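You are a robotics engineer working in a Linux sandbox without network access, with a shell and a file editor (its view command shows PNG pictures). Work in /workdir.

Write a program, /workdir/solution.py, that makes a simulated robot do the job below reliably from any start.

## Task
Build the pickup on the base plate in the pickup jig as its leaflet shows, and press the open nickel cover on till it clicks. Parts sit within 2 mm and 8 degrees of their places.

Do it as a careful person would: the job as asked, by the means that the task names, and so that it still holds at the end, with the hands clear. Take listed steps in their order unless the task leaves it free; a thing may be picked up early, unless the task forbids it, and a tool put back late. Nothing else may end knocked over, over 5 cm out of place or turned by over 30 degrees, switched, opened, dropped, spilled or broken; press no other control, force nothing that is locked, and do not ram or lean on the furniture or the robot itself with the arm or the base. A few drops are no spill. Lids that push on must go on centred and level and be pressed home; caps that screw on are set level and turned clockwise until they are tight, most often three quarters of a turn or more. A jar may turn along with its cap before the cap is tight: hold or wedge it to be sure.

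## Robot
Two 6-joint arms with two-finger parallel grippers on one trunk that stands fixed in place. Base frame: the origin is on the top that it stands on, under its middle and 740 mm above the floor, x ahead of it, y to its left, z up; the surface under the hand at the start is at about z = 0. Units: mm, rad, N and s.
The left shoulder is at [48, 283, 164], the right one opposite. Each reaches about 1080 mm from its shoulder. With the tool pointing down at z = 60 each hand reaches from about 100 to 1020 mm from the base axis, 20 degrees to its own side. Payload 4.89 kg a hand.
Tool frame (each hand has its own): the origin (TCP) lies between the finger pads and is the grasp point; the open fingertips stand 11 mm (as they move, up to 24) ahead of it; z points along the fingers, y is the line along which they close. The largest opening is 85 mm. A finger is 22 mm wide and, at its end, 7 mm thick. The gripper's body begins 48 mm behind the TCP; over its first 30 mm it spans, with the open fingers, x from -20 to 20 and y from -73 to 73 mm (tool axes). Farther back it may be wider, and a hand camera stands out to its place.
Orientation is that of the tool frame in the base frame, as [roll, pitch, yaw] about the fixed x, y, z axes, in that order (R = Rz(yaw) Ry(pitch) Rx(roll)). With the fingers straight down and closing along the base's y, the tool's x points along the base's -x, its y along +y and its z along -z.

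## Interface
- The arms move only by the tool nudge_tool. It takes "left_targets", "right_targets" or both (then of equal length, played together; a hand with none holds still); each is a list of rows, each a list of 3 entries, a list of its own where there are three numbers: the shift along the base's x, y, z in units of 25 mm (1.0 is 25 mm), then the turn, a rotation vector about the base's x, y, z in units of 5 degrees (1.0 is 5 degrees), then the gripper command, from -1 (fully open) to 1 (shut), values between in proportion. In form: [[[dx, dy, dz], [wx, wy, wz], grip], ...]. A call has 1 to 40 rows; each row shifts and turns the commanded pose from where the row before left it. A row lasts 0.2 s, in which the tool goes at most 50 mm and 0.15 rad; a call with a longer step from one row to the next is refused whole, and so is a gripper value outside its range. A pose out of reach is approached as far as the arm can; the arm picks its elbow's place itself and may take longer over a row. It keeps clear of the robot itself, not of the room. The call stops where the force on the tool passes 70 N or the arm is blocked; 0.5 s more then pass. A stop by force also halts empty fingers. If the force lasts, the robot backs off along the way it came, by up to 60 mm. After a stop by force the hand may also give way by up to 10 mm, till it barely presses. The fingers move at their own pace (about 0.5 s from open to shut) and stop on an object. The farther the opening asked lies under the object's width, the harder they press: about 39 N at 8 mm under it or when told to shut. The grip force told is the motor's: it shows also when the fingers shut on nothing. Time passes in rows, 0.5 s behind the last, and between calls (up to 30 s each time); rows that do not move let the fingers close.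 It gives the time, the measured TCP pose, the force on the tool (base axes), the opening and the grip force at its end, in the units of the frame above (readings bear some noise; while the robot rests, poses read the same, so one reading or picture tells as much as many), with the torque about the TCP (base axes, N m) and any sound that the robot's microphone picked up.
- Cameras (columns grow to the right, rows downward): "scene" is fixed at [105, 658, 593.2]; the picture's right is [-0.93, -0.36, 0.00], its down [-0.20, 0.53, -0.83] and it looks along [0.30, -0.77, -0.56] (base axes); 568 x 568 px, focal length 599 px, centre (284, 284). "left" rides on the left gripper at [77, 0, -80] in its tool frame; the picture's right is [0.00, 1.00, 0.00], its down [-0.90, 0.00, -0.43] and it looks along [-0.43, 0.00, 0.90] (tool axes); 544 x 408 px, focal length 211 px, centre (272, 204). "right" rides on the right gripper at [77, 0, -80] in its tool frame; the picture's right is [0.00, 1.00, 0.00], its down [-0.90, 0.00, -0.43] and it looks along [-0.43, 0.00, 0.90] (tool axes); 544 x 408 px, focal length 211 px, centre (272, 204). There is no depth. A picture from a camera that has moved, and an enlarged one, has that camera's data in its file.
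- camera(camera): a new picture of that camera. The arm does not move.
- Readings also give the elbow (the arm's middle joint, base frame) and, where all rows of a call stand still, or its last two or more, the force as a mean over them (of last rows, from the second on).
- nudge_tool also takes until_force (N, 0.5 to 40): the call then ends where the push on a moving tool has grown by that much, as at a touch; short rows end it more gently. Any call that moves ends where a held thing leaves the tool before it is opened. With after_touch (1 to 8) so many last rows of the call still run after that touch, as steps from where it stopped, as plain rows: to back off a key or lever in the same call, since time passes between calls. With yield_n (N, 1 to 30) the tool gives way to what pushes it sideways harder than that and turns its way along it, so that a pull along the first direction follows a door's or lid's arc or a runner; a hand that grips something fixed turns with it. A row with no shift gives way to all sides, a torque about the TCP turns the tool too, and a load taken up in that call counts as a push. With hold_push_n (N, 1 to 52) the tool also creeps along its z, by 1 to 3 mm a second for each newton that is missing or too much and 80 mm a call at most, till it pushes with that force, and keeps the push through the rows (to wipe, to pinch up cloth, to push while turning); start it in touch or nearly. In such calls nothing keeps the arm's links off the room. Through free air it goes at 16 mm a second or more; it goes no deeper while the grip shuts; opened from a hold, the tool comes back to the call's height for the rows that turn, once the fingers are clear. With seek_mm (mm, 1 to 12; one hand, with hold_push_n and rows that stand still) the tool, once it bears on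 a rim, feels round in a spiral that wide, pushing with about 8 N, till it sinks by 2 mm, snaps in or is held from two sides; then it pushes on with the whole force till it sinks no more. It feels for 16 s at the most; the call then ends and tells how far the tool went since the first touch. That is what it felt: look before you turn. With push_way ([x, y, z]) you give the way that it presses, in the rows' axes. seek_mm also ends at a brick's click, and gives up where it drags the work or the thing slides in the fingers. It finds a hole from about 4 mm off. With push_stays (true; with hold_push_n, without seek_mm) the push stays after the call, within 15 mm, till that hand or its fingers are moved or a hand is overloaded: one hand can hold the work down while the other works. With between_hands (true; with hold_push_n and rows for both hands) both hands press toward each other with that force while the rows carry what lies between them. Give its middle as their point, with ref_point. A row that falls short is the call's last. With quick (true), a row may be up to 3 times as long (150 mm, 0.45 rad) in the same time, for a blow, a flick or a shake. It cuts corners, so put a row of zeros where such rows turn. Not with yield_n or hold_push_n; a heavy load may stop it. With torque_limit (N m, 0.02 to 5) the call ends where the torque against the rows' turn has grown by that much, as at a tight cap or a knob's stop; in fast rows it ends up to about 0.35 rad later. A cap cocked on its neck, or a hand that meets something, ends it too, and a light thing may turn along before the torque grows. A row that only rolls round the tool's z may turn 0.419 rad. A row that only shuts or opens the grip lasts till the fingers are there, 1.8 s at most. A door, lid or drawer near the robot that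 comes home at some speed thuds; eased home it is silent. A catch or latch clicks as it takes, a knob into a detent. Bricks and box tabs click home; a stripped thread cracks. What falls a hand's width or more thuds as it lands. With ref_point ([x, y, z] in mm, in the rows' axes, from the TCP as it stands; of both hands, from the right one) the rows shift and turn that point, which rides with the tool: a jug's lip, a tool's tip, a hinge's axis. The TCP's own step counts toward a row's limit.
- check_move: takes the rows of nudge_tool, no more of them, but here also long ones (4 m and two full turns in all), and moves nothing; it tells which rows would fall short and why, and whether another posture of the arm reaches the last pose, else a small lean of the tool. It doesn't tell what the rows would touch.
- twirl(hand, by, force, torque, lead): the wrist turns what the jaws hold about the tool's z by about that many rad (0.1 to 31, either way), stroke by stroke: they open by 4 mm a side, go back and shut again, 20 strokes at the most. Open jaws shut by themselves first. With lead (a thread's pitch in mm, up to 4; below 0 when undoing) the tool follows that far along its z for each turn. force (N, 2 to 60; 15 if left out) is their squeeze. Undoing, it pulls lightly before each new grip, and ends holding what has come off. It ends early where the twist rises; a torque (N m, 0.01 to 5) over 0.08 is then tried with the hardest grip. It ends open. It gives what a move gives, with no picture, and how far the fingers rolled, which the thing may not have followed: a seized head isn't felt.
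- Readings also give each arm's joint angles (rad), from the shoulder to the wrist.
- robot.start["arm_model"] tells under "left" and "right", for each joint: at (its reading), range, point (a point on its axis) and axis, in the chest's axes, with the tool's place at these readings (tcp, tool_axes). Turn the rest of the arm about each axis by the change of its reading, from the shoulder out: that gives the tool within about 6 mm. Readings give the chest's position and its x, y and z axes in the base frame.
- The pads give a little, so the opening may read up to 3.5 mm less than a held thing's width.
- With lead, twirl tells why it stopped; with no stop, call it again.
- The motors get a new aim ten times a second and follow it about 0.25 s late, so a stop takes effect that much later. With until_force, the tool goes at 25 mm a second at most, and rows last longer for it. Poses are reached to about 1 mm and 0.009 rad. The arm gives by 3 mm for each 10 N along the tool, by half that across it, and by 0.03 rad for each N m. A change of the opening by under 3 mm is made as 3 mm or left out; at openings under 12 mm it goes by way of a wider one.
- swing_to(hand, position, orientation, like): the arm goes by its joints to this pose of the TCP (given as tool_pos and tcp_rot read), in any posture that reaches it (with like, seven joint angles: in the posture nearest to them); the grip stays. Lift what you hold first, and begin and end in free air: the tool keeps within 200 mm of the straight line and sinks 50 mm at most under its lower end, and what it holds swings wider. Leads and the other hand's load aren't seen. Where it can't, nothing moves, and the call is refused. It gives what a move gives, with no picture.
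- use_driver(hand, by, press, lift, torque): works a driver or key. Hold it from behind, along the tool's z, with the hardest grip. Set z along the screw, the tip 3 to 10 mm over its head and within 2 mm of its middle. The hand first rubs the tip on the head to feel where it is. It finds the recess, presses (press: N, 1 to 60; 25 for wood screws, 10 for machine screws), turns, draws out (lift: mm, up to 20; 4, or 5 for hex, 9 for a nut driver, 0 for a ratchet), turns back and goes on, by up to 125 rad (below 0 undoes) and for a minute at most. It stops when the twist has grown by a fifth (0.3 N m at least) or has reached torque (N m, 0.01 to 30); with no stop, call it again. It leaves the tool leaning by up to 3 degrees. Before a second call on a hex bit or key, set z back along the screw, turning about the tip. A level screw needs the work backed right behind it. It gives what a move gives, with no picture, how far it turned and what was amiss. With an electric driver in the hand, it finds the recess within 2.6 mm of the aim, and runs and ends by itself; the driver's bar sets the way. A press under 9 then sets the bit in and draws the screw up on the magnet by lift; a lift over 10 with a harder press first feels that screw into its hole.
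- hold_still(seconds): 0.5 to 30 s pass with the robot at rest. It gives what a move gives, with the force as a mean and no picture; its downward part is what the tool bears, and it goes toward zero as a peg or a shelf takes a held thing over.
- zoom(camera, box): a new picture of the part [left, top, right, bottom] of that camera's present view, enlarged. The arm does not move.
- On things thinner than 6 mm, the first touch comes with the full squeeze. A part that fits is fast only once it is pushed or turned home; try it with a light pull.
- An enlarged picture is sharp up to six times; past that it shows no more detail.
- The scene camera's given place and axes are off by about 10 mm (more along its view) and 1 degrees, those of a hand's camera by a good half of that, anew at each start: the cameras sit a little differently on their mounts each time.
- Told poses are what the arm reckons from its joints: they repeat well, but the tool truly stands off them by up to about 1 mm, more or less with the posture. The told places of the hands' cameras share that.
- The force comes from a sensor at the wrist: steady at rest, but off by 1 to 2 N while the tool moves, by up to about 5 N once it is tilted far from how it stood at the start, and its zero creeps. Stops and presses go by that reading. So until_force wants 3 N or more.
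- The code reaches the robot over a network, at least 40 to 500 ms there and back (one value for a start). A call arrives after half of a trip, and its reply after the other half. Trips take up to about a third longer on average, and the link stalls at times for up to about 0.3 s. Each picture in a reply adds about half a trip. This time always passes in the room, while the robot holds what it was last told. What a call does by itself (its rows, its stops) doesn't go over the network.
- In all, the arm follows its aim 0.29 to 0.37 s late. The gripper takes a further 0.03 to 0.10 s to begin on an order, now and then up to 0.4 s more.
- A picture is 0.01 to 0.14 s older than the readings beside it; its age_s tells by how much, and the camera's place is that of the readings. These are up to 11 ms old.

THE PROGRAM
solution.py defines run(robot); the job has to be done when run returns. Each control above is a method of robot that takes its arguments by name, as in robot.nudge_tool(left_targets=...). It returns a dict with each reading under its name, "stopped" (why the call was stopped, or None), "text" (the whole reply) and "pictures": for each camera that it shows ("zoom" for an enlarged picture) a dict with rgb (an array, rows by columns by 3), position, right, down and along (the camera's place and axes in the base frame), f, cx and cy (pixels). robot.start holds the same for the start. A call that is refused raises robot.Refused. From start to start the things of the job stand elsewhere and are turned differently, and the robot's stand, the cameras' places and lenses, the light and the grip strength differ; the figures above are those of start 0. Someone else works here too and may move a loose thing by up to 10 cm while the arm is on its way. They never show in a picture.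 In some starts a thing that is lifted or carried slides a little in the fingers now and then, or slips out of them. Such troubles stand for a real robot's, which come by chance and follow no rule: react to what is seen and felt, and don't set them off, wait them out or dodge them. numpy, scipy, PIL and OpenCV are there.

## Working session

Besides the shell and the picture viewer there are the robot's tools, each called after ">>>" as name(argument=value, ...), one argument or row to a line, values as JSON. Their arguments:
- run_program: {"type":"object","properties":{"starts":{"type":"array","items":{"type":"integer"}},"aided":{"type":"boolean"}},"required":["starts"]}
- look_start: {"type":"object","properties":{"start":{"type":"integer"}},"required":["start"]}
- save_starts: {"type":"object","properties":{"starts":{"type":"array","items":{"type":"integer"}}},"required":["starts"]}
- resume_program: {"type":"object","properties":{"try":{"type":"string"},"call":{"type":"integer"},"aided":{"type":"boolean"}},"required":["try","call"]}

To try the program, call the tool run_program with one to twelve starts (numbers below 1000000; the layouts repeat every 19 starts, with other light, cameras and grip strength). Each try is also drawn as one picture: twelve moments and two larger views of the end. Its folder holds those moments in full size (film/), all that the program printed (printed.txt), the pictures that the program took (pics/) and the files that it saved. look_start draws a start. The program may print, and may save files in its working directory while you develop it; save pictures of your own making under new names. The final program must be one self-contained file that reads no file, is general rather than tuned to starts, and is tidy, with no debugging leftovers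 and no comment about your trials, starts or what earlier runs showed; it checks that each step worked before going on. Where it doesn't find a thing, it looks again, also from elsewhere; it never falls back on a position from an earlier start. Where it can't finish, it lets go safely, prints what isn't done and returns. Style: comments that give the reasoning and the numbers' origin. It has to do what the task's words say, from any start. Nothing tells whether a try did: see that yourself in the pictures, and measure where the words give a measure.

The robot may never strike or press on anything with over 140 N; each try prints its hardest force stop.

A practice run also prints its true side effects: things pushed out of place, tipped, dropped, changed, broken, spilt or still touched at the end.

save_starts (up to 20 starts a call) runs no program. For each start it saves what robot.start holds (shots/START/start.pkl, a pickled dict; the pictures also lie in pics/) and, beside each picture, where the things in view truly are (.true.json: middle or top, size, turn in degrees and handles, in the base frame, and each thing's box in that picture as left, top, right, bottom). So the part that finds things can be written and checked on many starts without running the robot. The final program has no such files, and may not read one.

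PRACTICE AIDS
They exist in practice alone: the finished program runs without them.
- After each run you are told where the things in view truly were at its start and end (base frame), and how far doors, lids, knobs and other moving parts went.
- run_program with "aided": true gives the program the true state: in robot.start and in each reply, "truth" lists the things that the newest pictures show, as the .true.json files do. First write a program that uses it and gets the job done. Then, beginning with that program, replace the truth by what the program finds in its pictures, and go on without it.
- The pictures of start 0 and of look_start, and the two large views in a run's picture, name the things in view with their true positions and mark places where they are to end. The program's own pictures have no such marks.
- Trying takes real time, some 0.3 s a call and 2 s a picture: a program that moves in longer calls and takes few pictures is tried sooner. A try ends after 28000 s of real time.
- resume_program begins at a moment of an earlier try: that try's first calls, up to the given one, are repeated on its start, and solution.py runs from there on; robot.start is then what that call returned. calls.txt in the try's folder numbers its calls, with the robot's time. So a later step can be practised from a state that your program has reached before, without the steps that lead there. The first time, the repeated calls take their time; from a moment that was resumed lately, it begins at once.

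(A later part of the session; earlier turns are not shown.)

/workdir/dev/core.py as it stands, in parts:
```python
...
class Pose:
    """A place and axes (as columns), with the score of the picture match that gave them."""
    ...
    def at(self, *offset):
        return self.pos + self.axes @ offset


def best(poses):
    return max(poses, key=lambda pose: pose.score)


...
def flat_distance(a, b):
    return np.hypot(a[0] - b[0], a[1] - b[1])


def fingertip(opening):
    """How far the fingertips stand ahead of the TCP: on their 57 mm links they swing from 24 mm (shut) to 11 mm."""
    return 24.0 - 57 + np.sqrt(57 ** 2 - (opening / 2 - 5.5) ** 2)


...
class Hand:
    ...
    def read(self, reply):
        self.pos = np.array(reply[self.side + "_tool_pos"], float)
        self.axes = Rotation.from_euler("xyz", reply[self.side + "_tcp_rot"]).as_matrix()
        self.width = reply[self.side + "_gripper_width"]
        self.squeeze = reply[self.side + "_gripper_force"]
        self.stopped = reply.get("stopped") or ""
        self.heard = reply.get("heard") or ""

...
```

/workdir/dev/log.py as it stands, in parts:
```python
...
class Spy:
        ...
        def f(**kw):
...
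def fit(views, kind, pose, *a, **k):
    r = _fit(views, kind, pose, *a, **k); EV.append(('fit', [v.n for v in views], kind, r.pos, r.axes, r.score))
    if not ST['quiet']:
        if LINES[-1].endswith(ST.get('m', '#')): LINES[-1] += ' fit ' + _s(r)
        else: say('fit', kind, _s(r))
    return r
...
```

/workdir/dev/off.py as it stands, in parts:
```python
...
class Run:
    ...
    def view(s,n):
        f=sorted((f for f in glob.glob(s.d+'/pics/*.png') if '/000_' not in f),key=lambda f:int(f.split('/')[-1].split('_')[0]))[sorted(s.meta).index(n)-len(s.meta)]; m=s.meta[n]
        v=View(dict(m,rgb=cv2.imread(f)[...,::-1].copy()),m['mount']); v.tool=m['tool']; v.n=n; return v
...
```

View /workdir/pics/a.png

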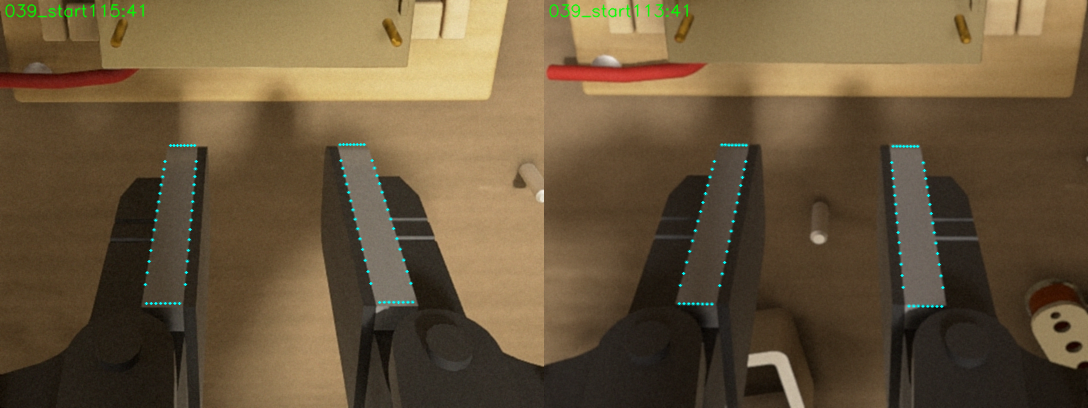

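```bash
cd /workdir; cat > dev/refing.py <<'EOF'
exec(open('/workdir/dev/off.py').read())
import re
from multiprocessing import Pool
def one(d):
    R=Run(d); n=int(re.search(r'(\d+) +tie_to','\n'.join(R.log))[1]); view=R.view(n); pos,ax,w=view.tool
    axes=ax@np.diag([1.,-1,-1]); tips=Pose(pos+ax[:,2]*fingertip(w),axes)
    F=[fit([view],"fingers",Pose(tips.at(x,y,0),axes),[1,1,0,0,0,0],(8,5,3)) for x in np.arange(-3.6,4,1.2) for y in np.arange(-3.6,4,1.2)]
    b=best(F); o=best([f for f in F if flat_distance(f.pos,b.pos)>.5])
    return '%s w%.1f %.2f(%.1f %.1f) next %.2f(%.1f %.1f)'%(d[-3:],w,b.score,*(b.pos-tips.pos)[:2],o.score,*(o.pos-b.pos)[:2])
with Pool(2) as P: r=P.map(one,sys.argv[1:])
print('\n'.join(sorted(r,key=lambda s:s.split()[2])[:16])); print(sorted(s.split()[1] for s in r)[::4]); print(sorted(s.split('next ')[1][:4] for s in r)[-8:])
EOF
python dev/refing.py $(cd runs; ls -d 031* 036* 037* 038* 039*); ls runs | grep "^02[6-8]"
```

```text
t48 w19.6 0.54(0.9 -0.5) next 0.54(-0.5 -0.0)
115 w20.0 0.63(0.1 0.5) next 0.56(0.7 -0.1)
103 w20.4 0.64(-1.6 -0.2) next 0.48(1.0 -0.3)
118 w19.5 0.65(1.5 -0.3) next 0.58(-1.4 -0.5)
t57 w19.6 0.69(0.3 0.9) next 0.65(-1.3 0.3)
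105 w20.4 0.69(0.3 -0.3) next 0.47(0.7 0.2)
t49 w19.6 0.70(0.8 0.4) next 0.66(-1.2 -0.4)
t45 w19.5 0.70(0.9 -0.7) next 0.54(-1.2 0.2)
107 w19.7 0.71(1.2 -0.9) next 0.50(-0.8 -0.2)
110 w19.6 0.72(0.4 1.0) next 0.36(0.1 -5.1)
t41 w19.6 0.73(-0.3 -0.3) next 0.58(-0.9 -0.2)
t38 w19.5 0.74(0.7 0.6) next 0.61(-0.7 0.1)
t65 w20.5 0.75(-1.2 0.2) next 0.39(4.5 -0.3)
t43 w20.0 0.76(-0.9 1.0) next 0.40(0.0 -5.0)
104 w19.9 0.76(0.6 0.9) next 0.57(-0.6 -0.2)
t60 w20.0 0.76(1.4 0.1) next 0.53(-1.0 -0.2)
['w19.5', 'w19.6', 'w19.7', 'w19.9', 'w19.9', 'w20.0', 'w20.0', 'w20.0', 'w20.1', 'w20.4', 'w20.4', 'w20.4', 'w20.5']
['0.58', '0.59', '0.61', '0.65', '0.66', '0.66', '0.68', '0.83']
026_start1
027_start1
028_start1
```

```bash
cd /workdir; ls; ls dev; cat dev/mk.sh; wc -l dev/core.py dev/vis.py dev/job.py dev/log.py
```

```text
dev
pics
runs
shots
solution.py
start0
tools_ls.py
cal0.py
cal1.py
cal2.py
collect.py
core.py
core1.py
job.py
job1.py
lg.sh
lib0.py
log.py
m0.npy
m2_0.npy
m2_1.npy
mech.py
mk.sh
mont.py
mounts.pkl
off.py
old
plot.py
pv.py
reconf.py
refing.py
rehold.py
res.py
sm.py
st.py
st2.py
st3.py
st4.py
tr.py
vis.py
vis0.py
vis1.py
#!/bin/sh
cd /workdir && cat dev/core.py dev/vis.py dev/job.py dev/log.py > solution.py && python -m pyflakes solution.py 2>/dev/null; python -c "import solution"
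  218 dev/core.py
  268 dev/vis.py
  748 dev/job.py
   98 dev/log.py
 1332 total
```

```bash
cd /workdir; cat dev/core.py
```

```text
"""Builds the pickup on the base plate in the pickup jig and clicks its cover on.

The leaflet's order is: bar magnet, a maple spacer on either side of it, black screw coil on the lead's side, cream
slug coil, six pole slugs, open nickel cover.

Pins, holes and cover leave less than 1 mm of play, while the cameras' given places are off by several millimetres.
So one arm does all the work, and first calibrates its hand camera on the base plate. Each part is then found by its
outline, measured again from close by, taken, measured in the fingers, lowered until it touches and checked in its
seat. A part that slips, slides or was moved is looked for anew, and set upright if it fell over.

Units are mm, N and degrees (rad in rotation vectors), in the robot's base frame. A part's frame lies in the middle of
its top face, with x across it, y along it and z up. The sizes of the parts were measured in close-up pictures.
"""
from collections import Counter, namedtuple

import cv2
import numpy as np
from scipy import ndimage
from scipy.optimize import least_squares
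from scipy.spatial.transform import Rotation

UP = np.array([0.0, 0.0, 1.0])
# From the robot's description: the tool's axes with the fingers down, and the hand camera's place and axes (right,
# down, along, as columns) in the tool frame.
DOWN = np.diag([-1.0, 1.0, -1.0])
CAMERA_AT = np.array([77.0, 0.0, -80.0])
CAMERA_AXES = np.array([[0, -0.9023, -0.431], [1, 0, 0], [0, -0.431, 0.9023]])


class Stuck(Exception):
    """The job cannot go on."""


class Lost(Exception):
    """The part is not where it was thought to be, and has to be looked for again."""


# ---------------------------------------------------------------------------------------------------------------------
# Geometry

class Pose:
    """A place and axes (as columns), with the score of the picture match that gave them."""

    def __init__(self, pos, axes, score=0.0):
        self.pos, self.axes, self.score = np.array(pos, float), axes, float(score)

    def at(self, *offset):
        return self.pos + self.axes @ offset


def best(poses):
    return max(poses, key=lambda pose: pose.score)


def turn(vector):
    return Rotation.from_rotvec(vector).as_matrix()


def turn_vector(matrix):
    return Rotation.from_matrix(matrix).as_rotvec()


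def about_z(degrees):
    return turn(UP * np.radians(degrees))


def tool_axes(yaw, pitch=0.0, roll=0.0):
    """Fingers down, then leaned: a negative pitch turns about the closing line and lifts the camera's side."""
    return about_z(yaw) @ DOWN @ turn(np.radians([roll, -pitch, 0]))


def yaw_of(axes):
    """The turn about the vertical, read from the y axis, which a pitch leaves level."""
    return np.degrees(np.arctan2(-axes[0, 1], axes[1, 1]))


def wrap(degrees, period=360.0):
    return (degrees + period / 2) % period - period / 2


def flat_distance(a, b):
    return np.hypot(a[0] - b[0], a[1] - b[1])


def fingertip(opening):
    """How far the fingertips stand ahead of the TCP: on their 57 mm links they swing from 24 mm (shut) to 11 mm."""
    return 24.0 - 57 + np.sqrt(57 ** 2 - (opening / 2 - 5.5) ** 2)


# ---------------------------------------------------------------------------------------------------------------------
# Camera and arm

class View:
    """A picture with its camera. mount corrects the told camera pose: a shift and a turn, both in its own axes."""

    def __init__(self, picture, mount=np.zeros(6)):
        self.rgb = np.asarray(picture["rgb"])
        self.f = picture["f"]
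        self.centre = np.array([picture["cx"], picture["cy"]]) - 0.5  # array indices are the pixels' middles
        u, _, vt = np.linalg.svd(np.array([picture[k] for k in ("right", "down", "along")], float).T)
        self.told = np.array(picture["position"], float), u @ vt  # the nearest true rotation to the rounded axes
        # The root makes an edge in the shade count about as much as one in the light; the blur takes out the grain.
        self.image = cv2.GaussianBlur(np.sqrt(self.rgb.astype(np.float32) + 8), (0, 0), 0.7)
        self.set_mount(mount)

    def set_mount(self, mount):
        eye, axes = self.told
        self.eye, self.axes = eye + axes @ mount[:3], axes @ turn(mount[3:6])

    def project(self, points):
        q = (points - self.eye) @ self.axes
        return q[..., :2] / np.maximum(q[..., 2:], 1.0) * self.f + self.centre

    def shows(self, points):
        pixels = self.project(points)
        return ((pixels > 3) & (pixels < np.array(self.rgb.shape[1::-1]) - 4)).all(-1)


class Hand:
    """One arm with its gripper and camera, moved by absolute poses."""

    def __init__(self, robot, side):
        self.robot, self.side = robot, side
        self.base = np.array(robot.start["arm_model"][side]["point"][0][:2], float)  # the first joint's upright axis
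        self.lens = robot.start["pictures"][side]
        self.mount = np.zeros(6)
        self.grip, self.loaded = -1.0, False
        self.read(robot.start)
        self.aim, self.aim_axes = self.pos, self.axes  # the commanded pose, from which the rows count

    def read(self, reply):
        self.pos = np.array(reply[self.side + "_tool_pos"], float)
        self.axes = Rotation.from_euler("xyz", reply[self.side + "_tcp_rot"]).as_matrix()
        self.width = reply[self.side + "_gripper_width"]
        self.squeeze = reply[self.side + "_gripper_force"]
        self.stopped = reply.get("stopped") or ""
        self.heard = reply.get("heard") or ""

    def heading(self, pos):
        """The yaw at which the last joint is in the middle of its range. The wrist is offset by 133 mm (arm model)."""
        d = pos[:2] - self.base
        offset = np.arcsin(min(1.0, 133 / np.linalg.norm(d)))
        return np.degrees(np.arctan2(d[1], d[0]) + (offset if self.side == "left" else -offset))

    def keep_off(self, pos, distance):
        """pos, pushed out to that distance from the arm's base: nearer than 270 mm the elbow is at its stop."""
        d = pos[:2] - self.base
        return np.r_[self.base + d * max(1.0, distance / np.linalg.norm(d)), pos[2]]

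    def rows_to(self, start, start_axes, end, end_axes, step):
        """Rows of at most step mm, bent round the arm's base and turning the way that the last joint allows."""
        def unwound(pos, axes):
            return self.heading(pos) + wrap(yaw_of(axes) - self.heading(pos))

        spin = unwound(end, end_axes) - unwound(start, start_axes)
        lean = turn_vector(end_axes @ (about_z(spin) @ start_axes).T)
        radius = min(320.0, *(np.linalg.norm(p[:2] - self.base) for p in (start, end)))
        way = np.array([self.keep_off(p, radius) for p in np.linspace(start, end, 50)])
        along = np.r_[0, np.cumsum(np.linalg.norm(np.diff(way, axis=0), axis=1) + 1e-9)]
        angle = np.hypot(np.radians(spin), np.linalg.norm(lean))
        most = 0.135 * max(1.0, step / 35)  # a played row may turn 0.15 rad; those for check_move may be longer
        shares = np.linspace(0, 1, 1 + int(np.ceil(max(along[-1] / step, angle / most))))
        shifts = np.diff([np.interp(shares * along[-1], along, c) for c in way.T]).T
        turns = [turn(lean * s) @ about_z(spin * s) for s in shares]
        return [[(shift / 25).tolist(), (np.degrees(turn_vector(b @ a.T)) / 5).tolist(), self.grip]
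                for shift, a, b in zip(shifts, turns, turns[1:])]

    def play(self, rows, **options):
        """Plays the rows, 40 to a call, and one at rest behind them in which the arm or the fingers catch up."""
        rows = rows + [[[0, 0, 0], [0, 0, 0], self.grip]]
        for k in range(0, len(rows), 40):
            self.read(self.robot.nudge_tool(**{self.side + "_targets": rows[k:k + 40]}, **options))
            if self.stopped:
                break

    def move(self, pos, axes=None, step=35.0, **options):
        """Goes to the pose, and tells whether it got there."""
        pos = np.array(pos, float)
        axes = self.aim_axes if axes is None else axes
        self.play(self.rows_to(self.aim, self.aim_axes, pos, axes, step), **options)
        # The commanded pose is not told, and a stop resets it. The arm follows it in steps of about 1 mm and 0.009 rad,
        # so it lies within half a step of the measured pose; taking 0.8 of the gap keeps errors from adding up.
        self.aim = self.pos + 0.8 * np.clip(pos - self.pos, -0.55, 0.55)
        self.aim_axes = turn(0.8 * np.clip(turn_vector(axes @ self.axes.T), -0.005, 0.005)) @ self.axes
        # Emptied fingers stop squeezing, or meet each other: the thinnest part is 4 mm wide.
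        if self.loaded and (self.squeeze < 3 or self.width < 2 or "left the tool" in self.stopped):
            raise Lost("the part slipped out of the fingers")
        return not self.stopped and np.linalg.norm(pos - self.pos) < 3

    def reaches(self, *poses):
        starts = ((self.aim, self.aim_axes),) + poses
        rows = [row for a, b in zip(starts, poses) for row in self.rows_to(*a, *b, 80.0)]
        return "fall short" not in self.robot.check_move(**{self.side + "_targets": rows})["text"]

    def open_to(self, width):
        self.grip = float(np.clip(1 - width / 42.5, -1, 1))  # -1 is 85 mm, 1 is shut
        self.play([])

    def overlook(self, point, eye):
        """Brings the camera to eye with the fingers pointing at point, which then shows clear of them."""
        point = np.asarray(point, float)
        eye = self.keep_off(np.asarray(eye, float), 280.0)
        axes = turn(np.cross(-UP, (point - eye) / np.linalg.norm(point - eye))) @ DOWN
        self.move(eye - axes @ CAMERA_AT, axes)

    def picture(self):
        return View(self.robot.camera(camera=self.side)["pictures"][self.side], self.mount)

    def look(self, point, span):
        """An enlarged picture, span mm wide, round the point. More than six times would show no more."""
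        axes = self.axes @ CAMERA_AXES
        eye = self.pos + self.axes @ CAMERA_AT + axes @ self.mount[:3]
        q = (axes @ turn(self.mount[3:])).T @ (np.asarray(point) - eye)
        size = np.array(self.lens["rgb"].shape[1::-1], float)
        half = size * np.clip(span * self.lens["f"] / q[2] / size[0], 1 / 6, 1) / 2
        middle = np.clip(q[:2] / q[2] * self.lens["f"] + size / 2, half, size - half)
        reply = self.robot.zoom(camera=self.side, box=[*(middle - half), *(middle + half)])
        return View(reply["pictures"]["zoom"], self.mount)
```

```bash
cd /workdir; sed -n 1,420p dev/job.py
```

```text
# ---------------------------------------------------------------------------------------------------------------------
# The parts and their order

# height: of the part's frame over what it lies on. depth: how far under its top the fingertips go; on the 4 mm bars
# that is a little more than their height, because the tips' corners are rounded.
Size = namedtuple("Size", "half_width half_length height depth")
SIZES = {
    "magnet": Size(6.25, 31.0, 4.0, 4.4),
    "spacer": Size(4.0, 27.0, 4.0, 4.4),
    "black coil": Size(8.87, 34.0, 11.0, 8.8),
    "cream coil": Size(8.87, 34.0, 11.0, 8.8),
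    "cover": Size(20.67, 36.5, 17.1, 12.0),
    "slug": Size(2.44, 2.44, 14.0, 5.0),
    "tumbled slug": Size(2.44, 7.0, 2.44, 5.4),
    "tipped magnet": Size(2.0, 31.0, 12.5, 8.0),
    "tipped spacer": Size(2.0, 27.0, 8.0, 7.0),
    "tipped coil": Size(5.5, 34.0, 17.7, 14.0),
    "tipped cover": Size(8.55, 36.5, 41.3, 18.0),
    "overturned coil": Size(8.87, 34.0, 11.0, 8.8),
    "overturned cover": Size(20.67, 36.5, 17.1, 12.0),
}
# What to look for when a part is not found upright.
FALLEN = {
    "magnet": ("tipped magnet",),
    "spacer": ("tipped spacer",),
    "black coil": ("tipped coil", "overturned coil"),
    "cream coil": ("tipped coil", "overturned coil"),
    "cover": ("overturned cover", "tipped cover"),
    "slug": ("tumbled slug",),
}

# place: in the frame of the base plate, whose x points to the lead; for slugs in that of the cream coil.
# entry: how far over its place the part first can meet something (a pin's tip, a hole's rim, a coil's flange).
# hides: the steps that cannot be checked once this part is on.
Step = namedtuple("Step", "kind place entry hides")
MAGNET = Step("magnet", (0, 0, 4), 3, ())
SPACERS = tuple(Step("spacer", (u, 0, 4), 11, ()) for u in (-12.6, 12.6))
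BLACK_COIL = Step("black coil", (9, 0, 15), 7, (MAGNET, *SPACERS))
CREAM_COIL = Step("cream coil", (-9, 0, 15), 7, SPACERS[:1])
SLUGS = tuple(Step("slug", (0, v, 3), 11, ()) for v in POLES.tolist())
COVER = Step("cover", (0, 0, 18.5), 17, SLUGS)
STEPS = (MAGNET, *SPACERS, BLACK_COIL, CREAM_COIL, *SLUGS, COVER)

PLATE_TOP = 26.0  # over the bench, with the plate in the jig
RACK_TOP = 14.0  # the rack on which magnet and spacers are laid out
TRAVEL = 95.0  # at this height of the TCP a held part clears the finished pickup (44 mm) by about 20 mm

# Yaw, pitch and roll of the tool, then the TCP's distance beyond and back from the plate's middle. Turns about all
# three axes and two distances are what tells an error of the camera's place from one of its direction.
CALIBRATION_POSES = ((0, 0, 0, 0, 130), (0, 0, 0, 70, 55), (0, 0, 0, 0, 55), (0, -25, 0, 0, 60), (0, 0, 22, 20, 60),
                     (0, 0, -22, 20, 60), (-90, 0, 0, 20, 55), (90, 0, 0, 20, 55), (180, 0, 0, 20, 55))
# A fallen part may lie with an end, or a wide one with a side, on the jig's 12 mm board: up to 0.25 rad.
SLANTS = ((0, 0, 0), (0.12, 0, 0), (-0.12, 0, 0), (0.24, 0, 0), (-0.24, 0, 0))
ROLLS = ((0, 0.25, 0), (0, -0.25, 0))
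# The chamfers catch a part from about 0.8 mm off. One that missed twice is aimed about that far to each side in turn.
AIMS = ((0, 0, 0), (0, 0, 0), (0.7, 0, 0), (-0.7, 0, 0), (0, 0.7, 0), (0, -0.7, 0))

# A part as found, with the picture from above; flat tells that it lies level on the bench or the rack.
Sighting = namedtuple("Sighting", "kind pose view flat")


def turns_near(axes, span, step):
    return [about_z(a) @ axes for a in np.arange(-span, span + 0.01, step)]


def turns_of(kind, yaw=0.0, span=88, step=4):
    """The turns to search. Half a turn changes no part; a tumbled slug may also lean on something by about 45 deg."""
    if kind == "tumbled slug":
        leans = [about_z(yaw) @ turn([tilt, 0, 0]) for tilt in (-0.8, 0, 0.8)]
        return [axes for lean in leans for axes in turns_near(lean, span, 2 * step)]
    return [np.eye(3)] if kind == "slug" else turns_near(about_z(yaw), span, step)


def top_over_frame(kind, part):
    """A tumbled slug's frame lies in its middle; that of all else in its top."""
    return np.abs(part.axes[2, 1:]) @ [7, 2.44] if kind == "tumbled slug" else 0.0


class Grip:
    """A way to take a part.

    twist: the tool's yaw against the part; at 0 the fingers close on its ends, at 90 on its sides.
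    offset: how far from the pads' middle, toward the camera, the part comes to lie.
    doubt: by how much the part's height may be off.
    usual: the part can be built in from this grip. After any other it is first set down in the open.
    """

    def __init__(self, kind, twist, pitch, offset, depth, doubt=0.0, usual=False):
        self.kind, self.twist, self.pitch, self.offset = kind, twist, pitch, offset
        self.depth, self.doubt, self.usual = depth, doubt, usual
        self.width = 2 * (SIZES[kind].half_width if twist % 180 else SIZES[kind].half_length)
        self.opening = min(85, self.width + 9)

    def pose(self, part):
        """The tool's pose, reckoned from the lower corner of the 22 mm wide fingertips."""
        yaw = yaw_of(part.axes) + self.twist
        edge = 11 if self.pitch > 0 else -11
        corner = part.pos + tool_axes(yaw)[:, 0] * (edge - self.offset)
        corner[2] += top_over_frame(self.kind, part) - self.depth
        axes = tool_axes(yaw, self.pitch)
        return corner - axes @ [edge, 0, fingertip(self.width - 1)], axes

    def footprint(self, part):
        """The cells under the open fingers, with 2 mm to spare, in a map of 0.8 mm cells and 64 mm round the part."""
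        u, v = np.meshgrid(np.arange(-13.0, 13.1, 0.5), np.arange(-1.0, 12.1, 0.5) + self.opening / 2)
        feet = np.vstack([np.c_[u.ravel() - self.offset, s * v.ravel()] for s in (-1, 1)])
        feet = feet @ tool_axes(yaw_of(part.axes) + self.twist)[:2, :2].T
        return tuple(np.round(feet / 0.8 + 80).astype(int).T)


# ---------------------------------------------------------------------------------------------------------------------
# The job. A score is the share of a shape's edges that a picture bears out: about 0.7 or more where the thing is
# there, and 0.4 or less on a bare seat or bench. The thresholds lie between.

class Job:
    def __init__(self, robot):
        self.hands = [Hand(robot, side) for side in ("left", "right")]
        self.hand = None  # the one that works
        self.plate = self.coil = None  # the poses of the base plate and, once it is on, the cream coil
        self.held = None  # the held part's pose in the tool frame
        self.bench = self.wood = None  # the bench's height and colour
        self.last_seen = None  # where the hand last had, or expected, the part in work
        self.yard = None  # the spot and yaw at which fallen parts are turned over
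        self.to_do, self.insertions = list(STEPS), Counter()
        self.tiles, self.guesses, self.surveys = [], {}, 0  # the pictures of the bench, and what they suggest

    # Setting up

    def set_up(self):
        """Picks the arm that has the jig nearest the middle of its reach (270 to 915 mm), and calibrates it."""
        self.plate = self.find_jig()
        self.hand, idle = sorted(self.hands, key=lambda hand: abs(flat_distance(self.plate.pos, hand.base) - 580)
                                 + 40 * (hand.side == "right"))
        side = np.sign(idle.base[1])
        if not idle.move([-190, side * 850, 400], tool_axes(side * 90)):  # swung back, its elbow is out of the way too
            raise Stuck("the idle arm did not get out of the way")
        if not any(self.calibrate() and self.tie_to_fingers() for _ in range(3)):
            raise Stuck("the hand camera could not be calibrated")
        self.bench = self.plate.pos[2] - PLATE_TOP

    def find_jig(self):
        """Looks with both hands, from up to three places. The plate's red lead confirms the jig and tells its turn."""
        for x, y in ((330, 200), (400, 480), (450, 120)):
            seen = []
            for hand in self.hands:
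                hand.move(hand.keep_off(np.array([x, np.sign(hand.base[1]) * y, 400]), 330), DOWN)
            for hand in self.hands:
                found = match([hand.picture()], "jig", [400, hand.pos[1], PLATE_TOP], [260, 480], turns_of("jig"), 2, 2)
                seen += [(guess, hand) for guess in found]
            for guess, hand in sorted(seen, key=lambda item: -item[0].score):
                view = hand.look(guess.pos, 345)
                jig = match([view], "jig", guess.pos, 30, turns_near(guess.axes, 6, 2), 1.0)[0]
                for half_turn in (0, 180):
                    jig.axes = jig.axes @ about_z(half_turn)
                    # The lead leaves the plate at one corner, and covers about a quarter of this patch.
                    lead = colours(view, [jig.at(u, v, -5) for u in range(22, 36) for v in range(-66, -36, 2)])
                    if jig.score > 0.55 and np.mean(lead[:, 0] > 2 * lead[:, 1]) > 0.1:
                        return jig
        raise Stuck("the pickup jig was not found")

    def calibrate(self):
        """Finds the camera's mount and the plate's pose together, as those that explain views from all round."""
        hand = self.hand
        hand.open_to(85)
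        hand.overlook(self.plate.pos, [*self.plate.pos[:2], 340])
        view = hand.look(self.plate.pos, 345)
        start = match([view], "jig", self.plate.pos, 45, turns_near(self.plate.axes, 4, 1), 1.0)[0]
        corners = outline(20.58, 36.38, 0.4, (2, 2, 0))
        # The unknowns: the mount's shift and turn (spread as the robot's description gives it), the plate's shift, yaw.
        spread = np.array([5, 5, 5, 0.015, 0.015, 0.015, 20, 20, 5, 0.05])
        views, sightings, x = [], [], np.zeros(10)

        def plate(x):
            return start.pos + x[6:9], turn(UP * x[9]) @ start.axes

        def misses(x):
            shape = placed(corners, *plate(x))[:, :3]
            for view in views:
                view.set_mount(x[:6])
            pixels = [(view.project(shape) - sighting).ravel() for view, sighting in zip(views, sightings)]
            return np.r_[np.concatenate(pixels) / 3, x / spread]  # a coarse match is good to about 3 pixels

        def model(dx, view):
            view.set_mount((x + dx)[:6])
            pos, axes = plate(x + dx)
            return placed(plate_edges(axes.T @ (view.eye - pos)), pos, axes)

        # Each view's coarse match improves the estimate with which the next one is aimed.
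        for yaw, pitch, roll, beyond, back in CALIBRATION_POSES:
            pos, axes = plate(x)
            tool = tool_axes(yaw, pitch, roll)
            station = pos + about_z(yaw) @ [beyond, 0, 0] - back * tool[:, 2]
            if abs(wrap(yaw - hand.heading(pos))) > 160 or not self.go(station, tool):  # the last joint ends at 165
                continue
            view = hand.look(pos, 130)
            found = best(match([view], "plate", pos + UP * dz, 24, turns_near(axes, 2, 1), 0.4)[0]
                         for dz in range(-9, 10, 3))
            if found.score > 0.45:
                views.append(view)
                sightings.append(view.project(placed(corners, found.pos, found.axes)[:, :3]))
                x = least_squares(misses, x, loss="soft_l1", x_scale=spread).x
                hand.mount = x[:6]
        if len(views) < 6:
            return False
        dx, score = adjust(model, spread, views, (5, 3, 2, 2))
        hand.mount, self.plate = (x + dx)[:6], Pose(*plate(x + dx), score)
        return score > 0.55

    def tie_to_fingers(self):
        """The told tool pose is off by up to 1 mm, so the mount is shifted until the fingers show where they belong."""
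        hand = self.hand
        self.travel(self.plate.pos + [20, 0, 0], DOWN)
        hand.open_to(20)
        axes = hand.axes @ np.diag([1.0, -1.0, -1.0])
        tips = Pose(hand.pos + hand.axes[:, 2] * fingertip(hand.width), axes)
        view = hand.look(tips.at(11, 0, 18), 80)
        seen = best(fit([view], "fingers", Pose(tips.at(x, y, 0), axes), [1, 1, 0, 0, 0, 0], (8, 5, 3))
                    for x in np.arange(-3.6, 4, 1.2) for y in np.arange(-3.6, 4, 1.2))
        if seen.score < 0.6:
            return False
        hand.mount[:3] -= (seen.pos - tips.pos) @ hand.axes @ CAMERA_AXES
        self.plate.pos -= seen.pos - tips.pos
        return True

    # Moving about

    def go(self, pos, axes):
        return self.hand.reaches((pos, axes)) and self.hand.move(pos, axes)

    def rise(self):
        if self.hand.pos[2] < TRAVEL - 10:
            self.hand.move([*self.hand.aim[:2], TRAVEL], step=15)

    def travel(self, pos, axes):
        self.rise()
        return self.go(np.r_[pos[:2], TRAVEL], axes)

    def can_reach(self, pos, axes):
        return self.hand.reaches((np.r_[pos[:2], TRAVEL], axes), (pos, axes))

    def lower(self, pos, force=4.0, step=4.0):
        """Goes down until the tool touches (under 3 N the sensor is not sure), and tells how much height was left."""
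        self.hand.move(pos, step=step, until_force=force)
        return self.hand.pos[2] - pos[2]

    # Finding parts

    def overlook(self, point, eye, span):
        """A picture of point from eye; but the hand stays short of the leaflet, which stands 210 mm beyond the jig."""
        self.rise()
        self.hand.overlook(point, np.minimum(eye, [self.plate.pos[0] + 130, np.inf, np.inf]))
        return self.hand.look(point, span)

    def tile(self, point, share):
        """A picture of the bench round point. The hand goes that share of the way from the jig, and leans for more."""
        point = np.r_[point[:2], self.bench]
        return point, self.overlook(point, np.r_[(self.plate.pos + share * (point - self.plate.pos))[:2], 360], 345)

    def survey(self):
        """Nine overlapping tiles round the jig. Each survey looks from elsewhere, so that glare and shade move."""
        shift = np.array([[0, 0, 0], [-30, 50, 0], [-50, -50, 0]])[self.surveys % 3]
        self.tiles = [self.tile(self.plate.pos + [x, way * y, 0] + shift, 0.6)
                      for x, way in ((130, 1), (-20, -1), (-170, 1)) for y in (-240, 0, 240)]
        self.wood = np.median([view.rgb[::8, ::8] for _, view in self.tiles], axis=(0, 1, 2))
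        self.guesses, self.surveys = {}, self.surveys + 1

    def on_paper(self, view, point, kind):
        """The leaflet draws the parts at about their true size; but there they have white round them, not wood."""
        ring = arc(point, SIZES[kind].half_length + 12, 36)[:, :3]
        return np.mean(blueness(colours(view, ring)) > 1.3 * blueness(self.wood)) > 0.5

    def shiny(self, view, part, kind):
        """Whether the brighter part of a supposed slug is steel: lighter in blue than its surroundings, and grey."""
        length = SIZES[kind].half_length - 1
        seen = colours(view, [part.at(u, v, 0) for u in (-1, 0, 1) for v in np.linspace(-length, length, 7)])
        lit = seen[np.argsort(seen[:, 2])[-4]]
        around = np.percentile(colours(view, arc(part.pos, 10, 24)[:, :3])[:, 2], 30)
        return lit[2] > 1.1 * around and blueness(lit) > 1.2 * blueness(self.wood)

    def candidates(self, kind, tiles):
        """Where the tiles may show such a part, the likeliest first, each with the place from which it was seen."""
        small = "slug" in kind
        found = []
        for point, view in tiles:
            centre = point + UP * SIZES[kind].height
            if small:
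                seen = [match([view], kind, spot, SIZES[kind].half_length, turns_of(kind), 0.5)[0]
                        for spot in glints(view, centre, [125, 175]) if not self.on_paper(view, spot, kind)]
                seen = [part for part in seen if part.score > 0.45 and self.shiny(view, part, kind)]
            else:
                seen = [part for floor in (0, RACK_TOP, 30)  # on the bench, on the rack or board, on the pickup
                        for part in match([view], kind, centre + UP * floor, [110, 150], turns_of(kind), 1.0, 3)]
                seen = [part for part in seen if part.score > 0.6 and not self.on_paper(view, part.pos, kind)]
            found += [(part, view.eye) for part in seen]
        distinct = []
        for part, eye in sorted(found, key=lambda item: -item[0].score):
            if all(flat_distance(part.pos, other.pos) > (6 if small else 14) for other, _ in distinct):
                distinct.append((part, eye))
        return distinct[:(24 if small else 6) if len(tiles) > 1 else 4]

    def confirm(self, kind, guess, eye):
        """Looks at a candidate from above and from 100 mm aside, which also gives its height. None if it is false."""
        small = "slug" in kind
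        aside = about_z(60 + 30 * (self.surveys % 3)) @ np.r_[guess.pos[:2] - self.hand.base, 0]
        aside *= np.copysign(100, aside @ (self.plate.pos - guess.pos)) / np.linalg.norm(aside)
        above = np.r_[guess.pos[:2], 260]
        views = [self.overlook(guess.pos, above + shift, 110 if small else 170) for shift in (0, aside)]
        turns = turns_of(kind, yaw_of(guess.axes), 16 if small else 4, 2)
        if not small:
            leans = SLANTS + (ROLLS if SIZES[kind].half_width > 8 else ())
            turns = [axes @ turn(lean) for axes in turns for lean in leans]
        # The part lies on the line of sight on which it was first seen, at most as high as on top of the pickup.
        heights = self.bench + SIZES[kind].height + np.arange(0, 43, 2 if small else 3.5)
        ray, cell = (guess.pos - eye) / (guess.pos - eye)[2], 0.35 if small else 0.6
        found = best(match(views, kind, eye + ray * (z - eye[2]), 7, turns, cell)[0] for z in heights)
        turning = {"slug": [0, 0, 0], "tumbled slug": [0.3, 0, 0.2]}.get(kind, [0.1, 0.1, 0.05])
        part = fit(views, kind, triangulate(views, kind, found), [1, 1, 2] + turning)
        if part.score < 0.62 or not self.looks_like(kind, part, views) or self.built_in(kind, part):
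            return None
        # Where it rests on the bench or the rack, their known height is surer than that from two views.
        level = np.eye(3) if kind == "slug" else about_z(yaw_of(part.axes))
        for floor in (0, RACK_TOP) if kind in ("magnet", "spacer") else (0,):
            top = self.bench + floor + SIZES[kind].height
            if abs(part.pos[2] - top) < 3 and part.axes[2, 2] > 0.98:
                part = fit(views[:1], kind, Pose([*part.pos[:2], top], level), [1, 1, 0, 0, 0, turning[2]], (3, 2))
                return Sighting(kind, part, views[0], True)
        return Sighting(kind, part, views[0], False)

    def looks_like(self, kind, part, views):
        """Tells the part from other things of much the same outline."""
        def paint(offsets):
            return colour(views[0], [part.at(u, v + w, 0) for v in POLES for u, w in offsets])

        def rival(shape):
            return fit(views, shape, part, [0.3, 0.3, 0.5, 0, 0, 0], (3, 2)).score

        middle = paint([(-1, -1), (-1, 1), (1, -1), (1, 1)])
        if "slug" in kind:
            return self.shiny(views[0], part, kind)
        if kind in ("cover", "overturned cover"):
            return part.score > rival("overturned cover" if kind == "cover" else "cover")
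        if kind == "tipped cover":  # a plain rectangle, which stray edges bear out more easily than other shapes
            return part.score > 0.75
        if kind == "overturned coil":  # its underside shows no poles
            return rival("cream coil") < 0.68
        if kind == "tipped coil":  # the copper winding
            return middle[0] > 1.45 * middle[1]
        if "coil" in kind:  # dark holes in a cream flange, or bright screws in a black one
            return (middle.sum() < 0.75 * paint([(-5.5, 0), (5.5, 0)]).sum()) == (kind == "cream coil")
        if "spacer" in kind:  # maple is lighter than the bench
            return middle.sum() > 0.9 * self.wood.sum()
        return blueness(middle) > 1.25 * blueness(self.wood)  # the magnet is grey

    def built_in(self, kind, part):
        """Whether this is a part that already sits in the pickup. The reaches are under half a step to a neighbour."""
        small = "slug" in kind
        reach = [3, 3, 10] if small else [7.5, 7.5, 3.5]
        done = [step for step in STEPS if step not in self.to_do and (step in SLUGS) == small]
        return any(np.linalg.norm((part.pos - self.seat(step).pos) / reach) < 1 for step in done)

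    def first_confirmed(self, kinds, tiles, guesses):
        """Goes through the clear candidates of all kinds, then the doubtful ones. guesses keeps those not yet tried."""
        for least in (0.7, 0.0):
            for kind in kinds:
                if kind not in guesses:
                    guesses[kind] = self.candidates(kind, tiles)
                while guesses[kind] and guesses[kind][0][0].score > least:
                    seen = self.confirm(kind, *guesses[kind].pop(0))
                    if seen:
                        return seen
        return None

    def find(self, kind):
        """Looks where the hand last had the part, then where the last survey showed one, then in up to three more."""
        kinds = (kind,) + FALLEN[kind]
        seen = self.last_seen is not None and self.first_confirmed(kinds, [self.tile(self.last_seen, 0.9)], {})
        for search in range(4):
            if not seen:
                if search or not self.tiles:
                    self.survey()
                seen = self.first_confirmed(kinds, self.tiles, self.guesses)
        if not seen:
            raise Stuck("no %s was found" % kind)
        return seen

    def measure(self, kind, part, half, least, view=None):
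        """The part's pose from close by, at its known height; None unless it scores least within half mm of part."""
        small, round_ = "slug" in kind, kind in ("slug", "slug top")
        view = view or self.hand.look(part.pos, 45 if small else 105)
        turns = [part.axes] if round_ else turns_near(part.axes, 4, 1)
        found = match([view], kind, part.pos, half, turns, 0.15 if small else 0.3)[0]
        if found.score < least:
            return None
        return fit([view], kind, found, [1, 1, 0, 0, 0, 0 if round_ else 0.03], (4, 3, 2))

    def free_spots(self, length):
        """Spots and yaws on the bench, the roomiest first, with a free lane of that length beyond them."""
        if not self.tiles:
            self.survey()
        centre = np.r_[self.plate.pos[:2], self.bench]
        busy = True
        for point, view in self.tiles:  # things have strong edges, the bench's grain has not
            grid, flat, shown = flatten(view, centre, (220, 320), 2.0)
            here = shown & (np.abs(grid - point)[..., :2] < [90, 140]).all(-1)
            busy = np.where(here, np.linalg.norm(directions(flat, 0.33), axis=2) > 0.5, busy)
        busy = ndimage.binary_opening(busy, np.ones((2, 2)))
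        busy[[0, -1]] = busy[:, [0, -1]] = True
        room = 2.0 * ndimage.distance_transform_edt(~busy)
        spots = []
        for spot in grid[::5, ::5].reshape(-1, 3):
            if not 340 < flat_distance(spot, self.hand.base) < 780:  # well within reach, even for a leaning tool
                continue
            for swing in range(-60, 61, 15) if length else [0]:
                yaw = self.hand.heading(spot) + swing
                lane = spot + np.outer(np.linspace(0, length, 9), about_z(yaw)[:, 0])
                cells = np.clip(np.round((lane - grid[0, 0])[:, :2] / 2).astype(int), 0, np.array(room.shape) - 1)
                if lane[:, 0].max() < centre[0] + 120:  # short of the leaflet
                    # 60 mm is room enough for the fingers round any part; beyond that, near and straight is better.
```

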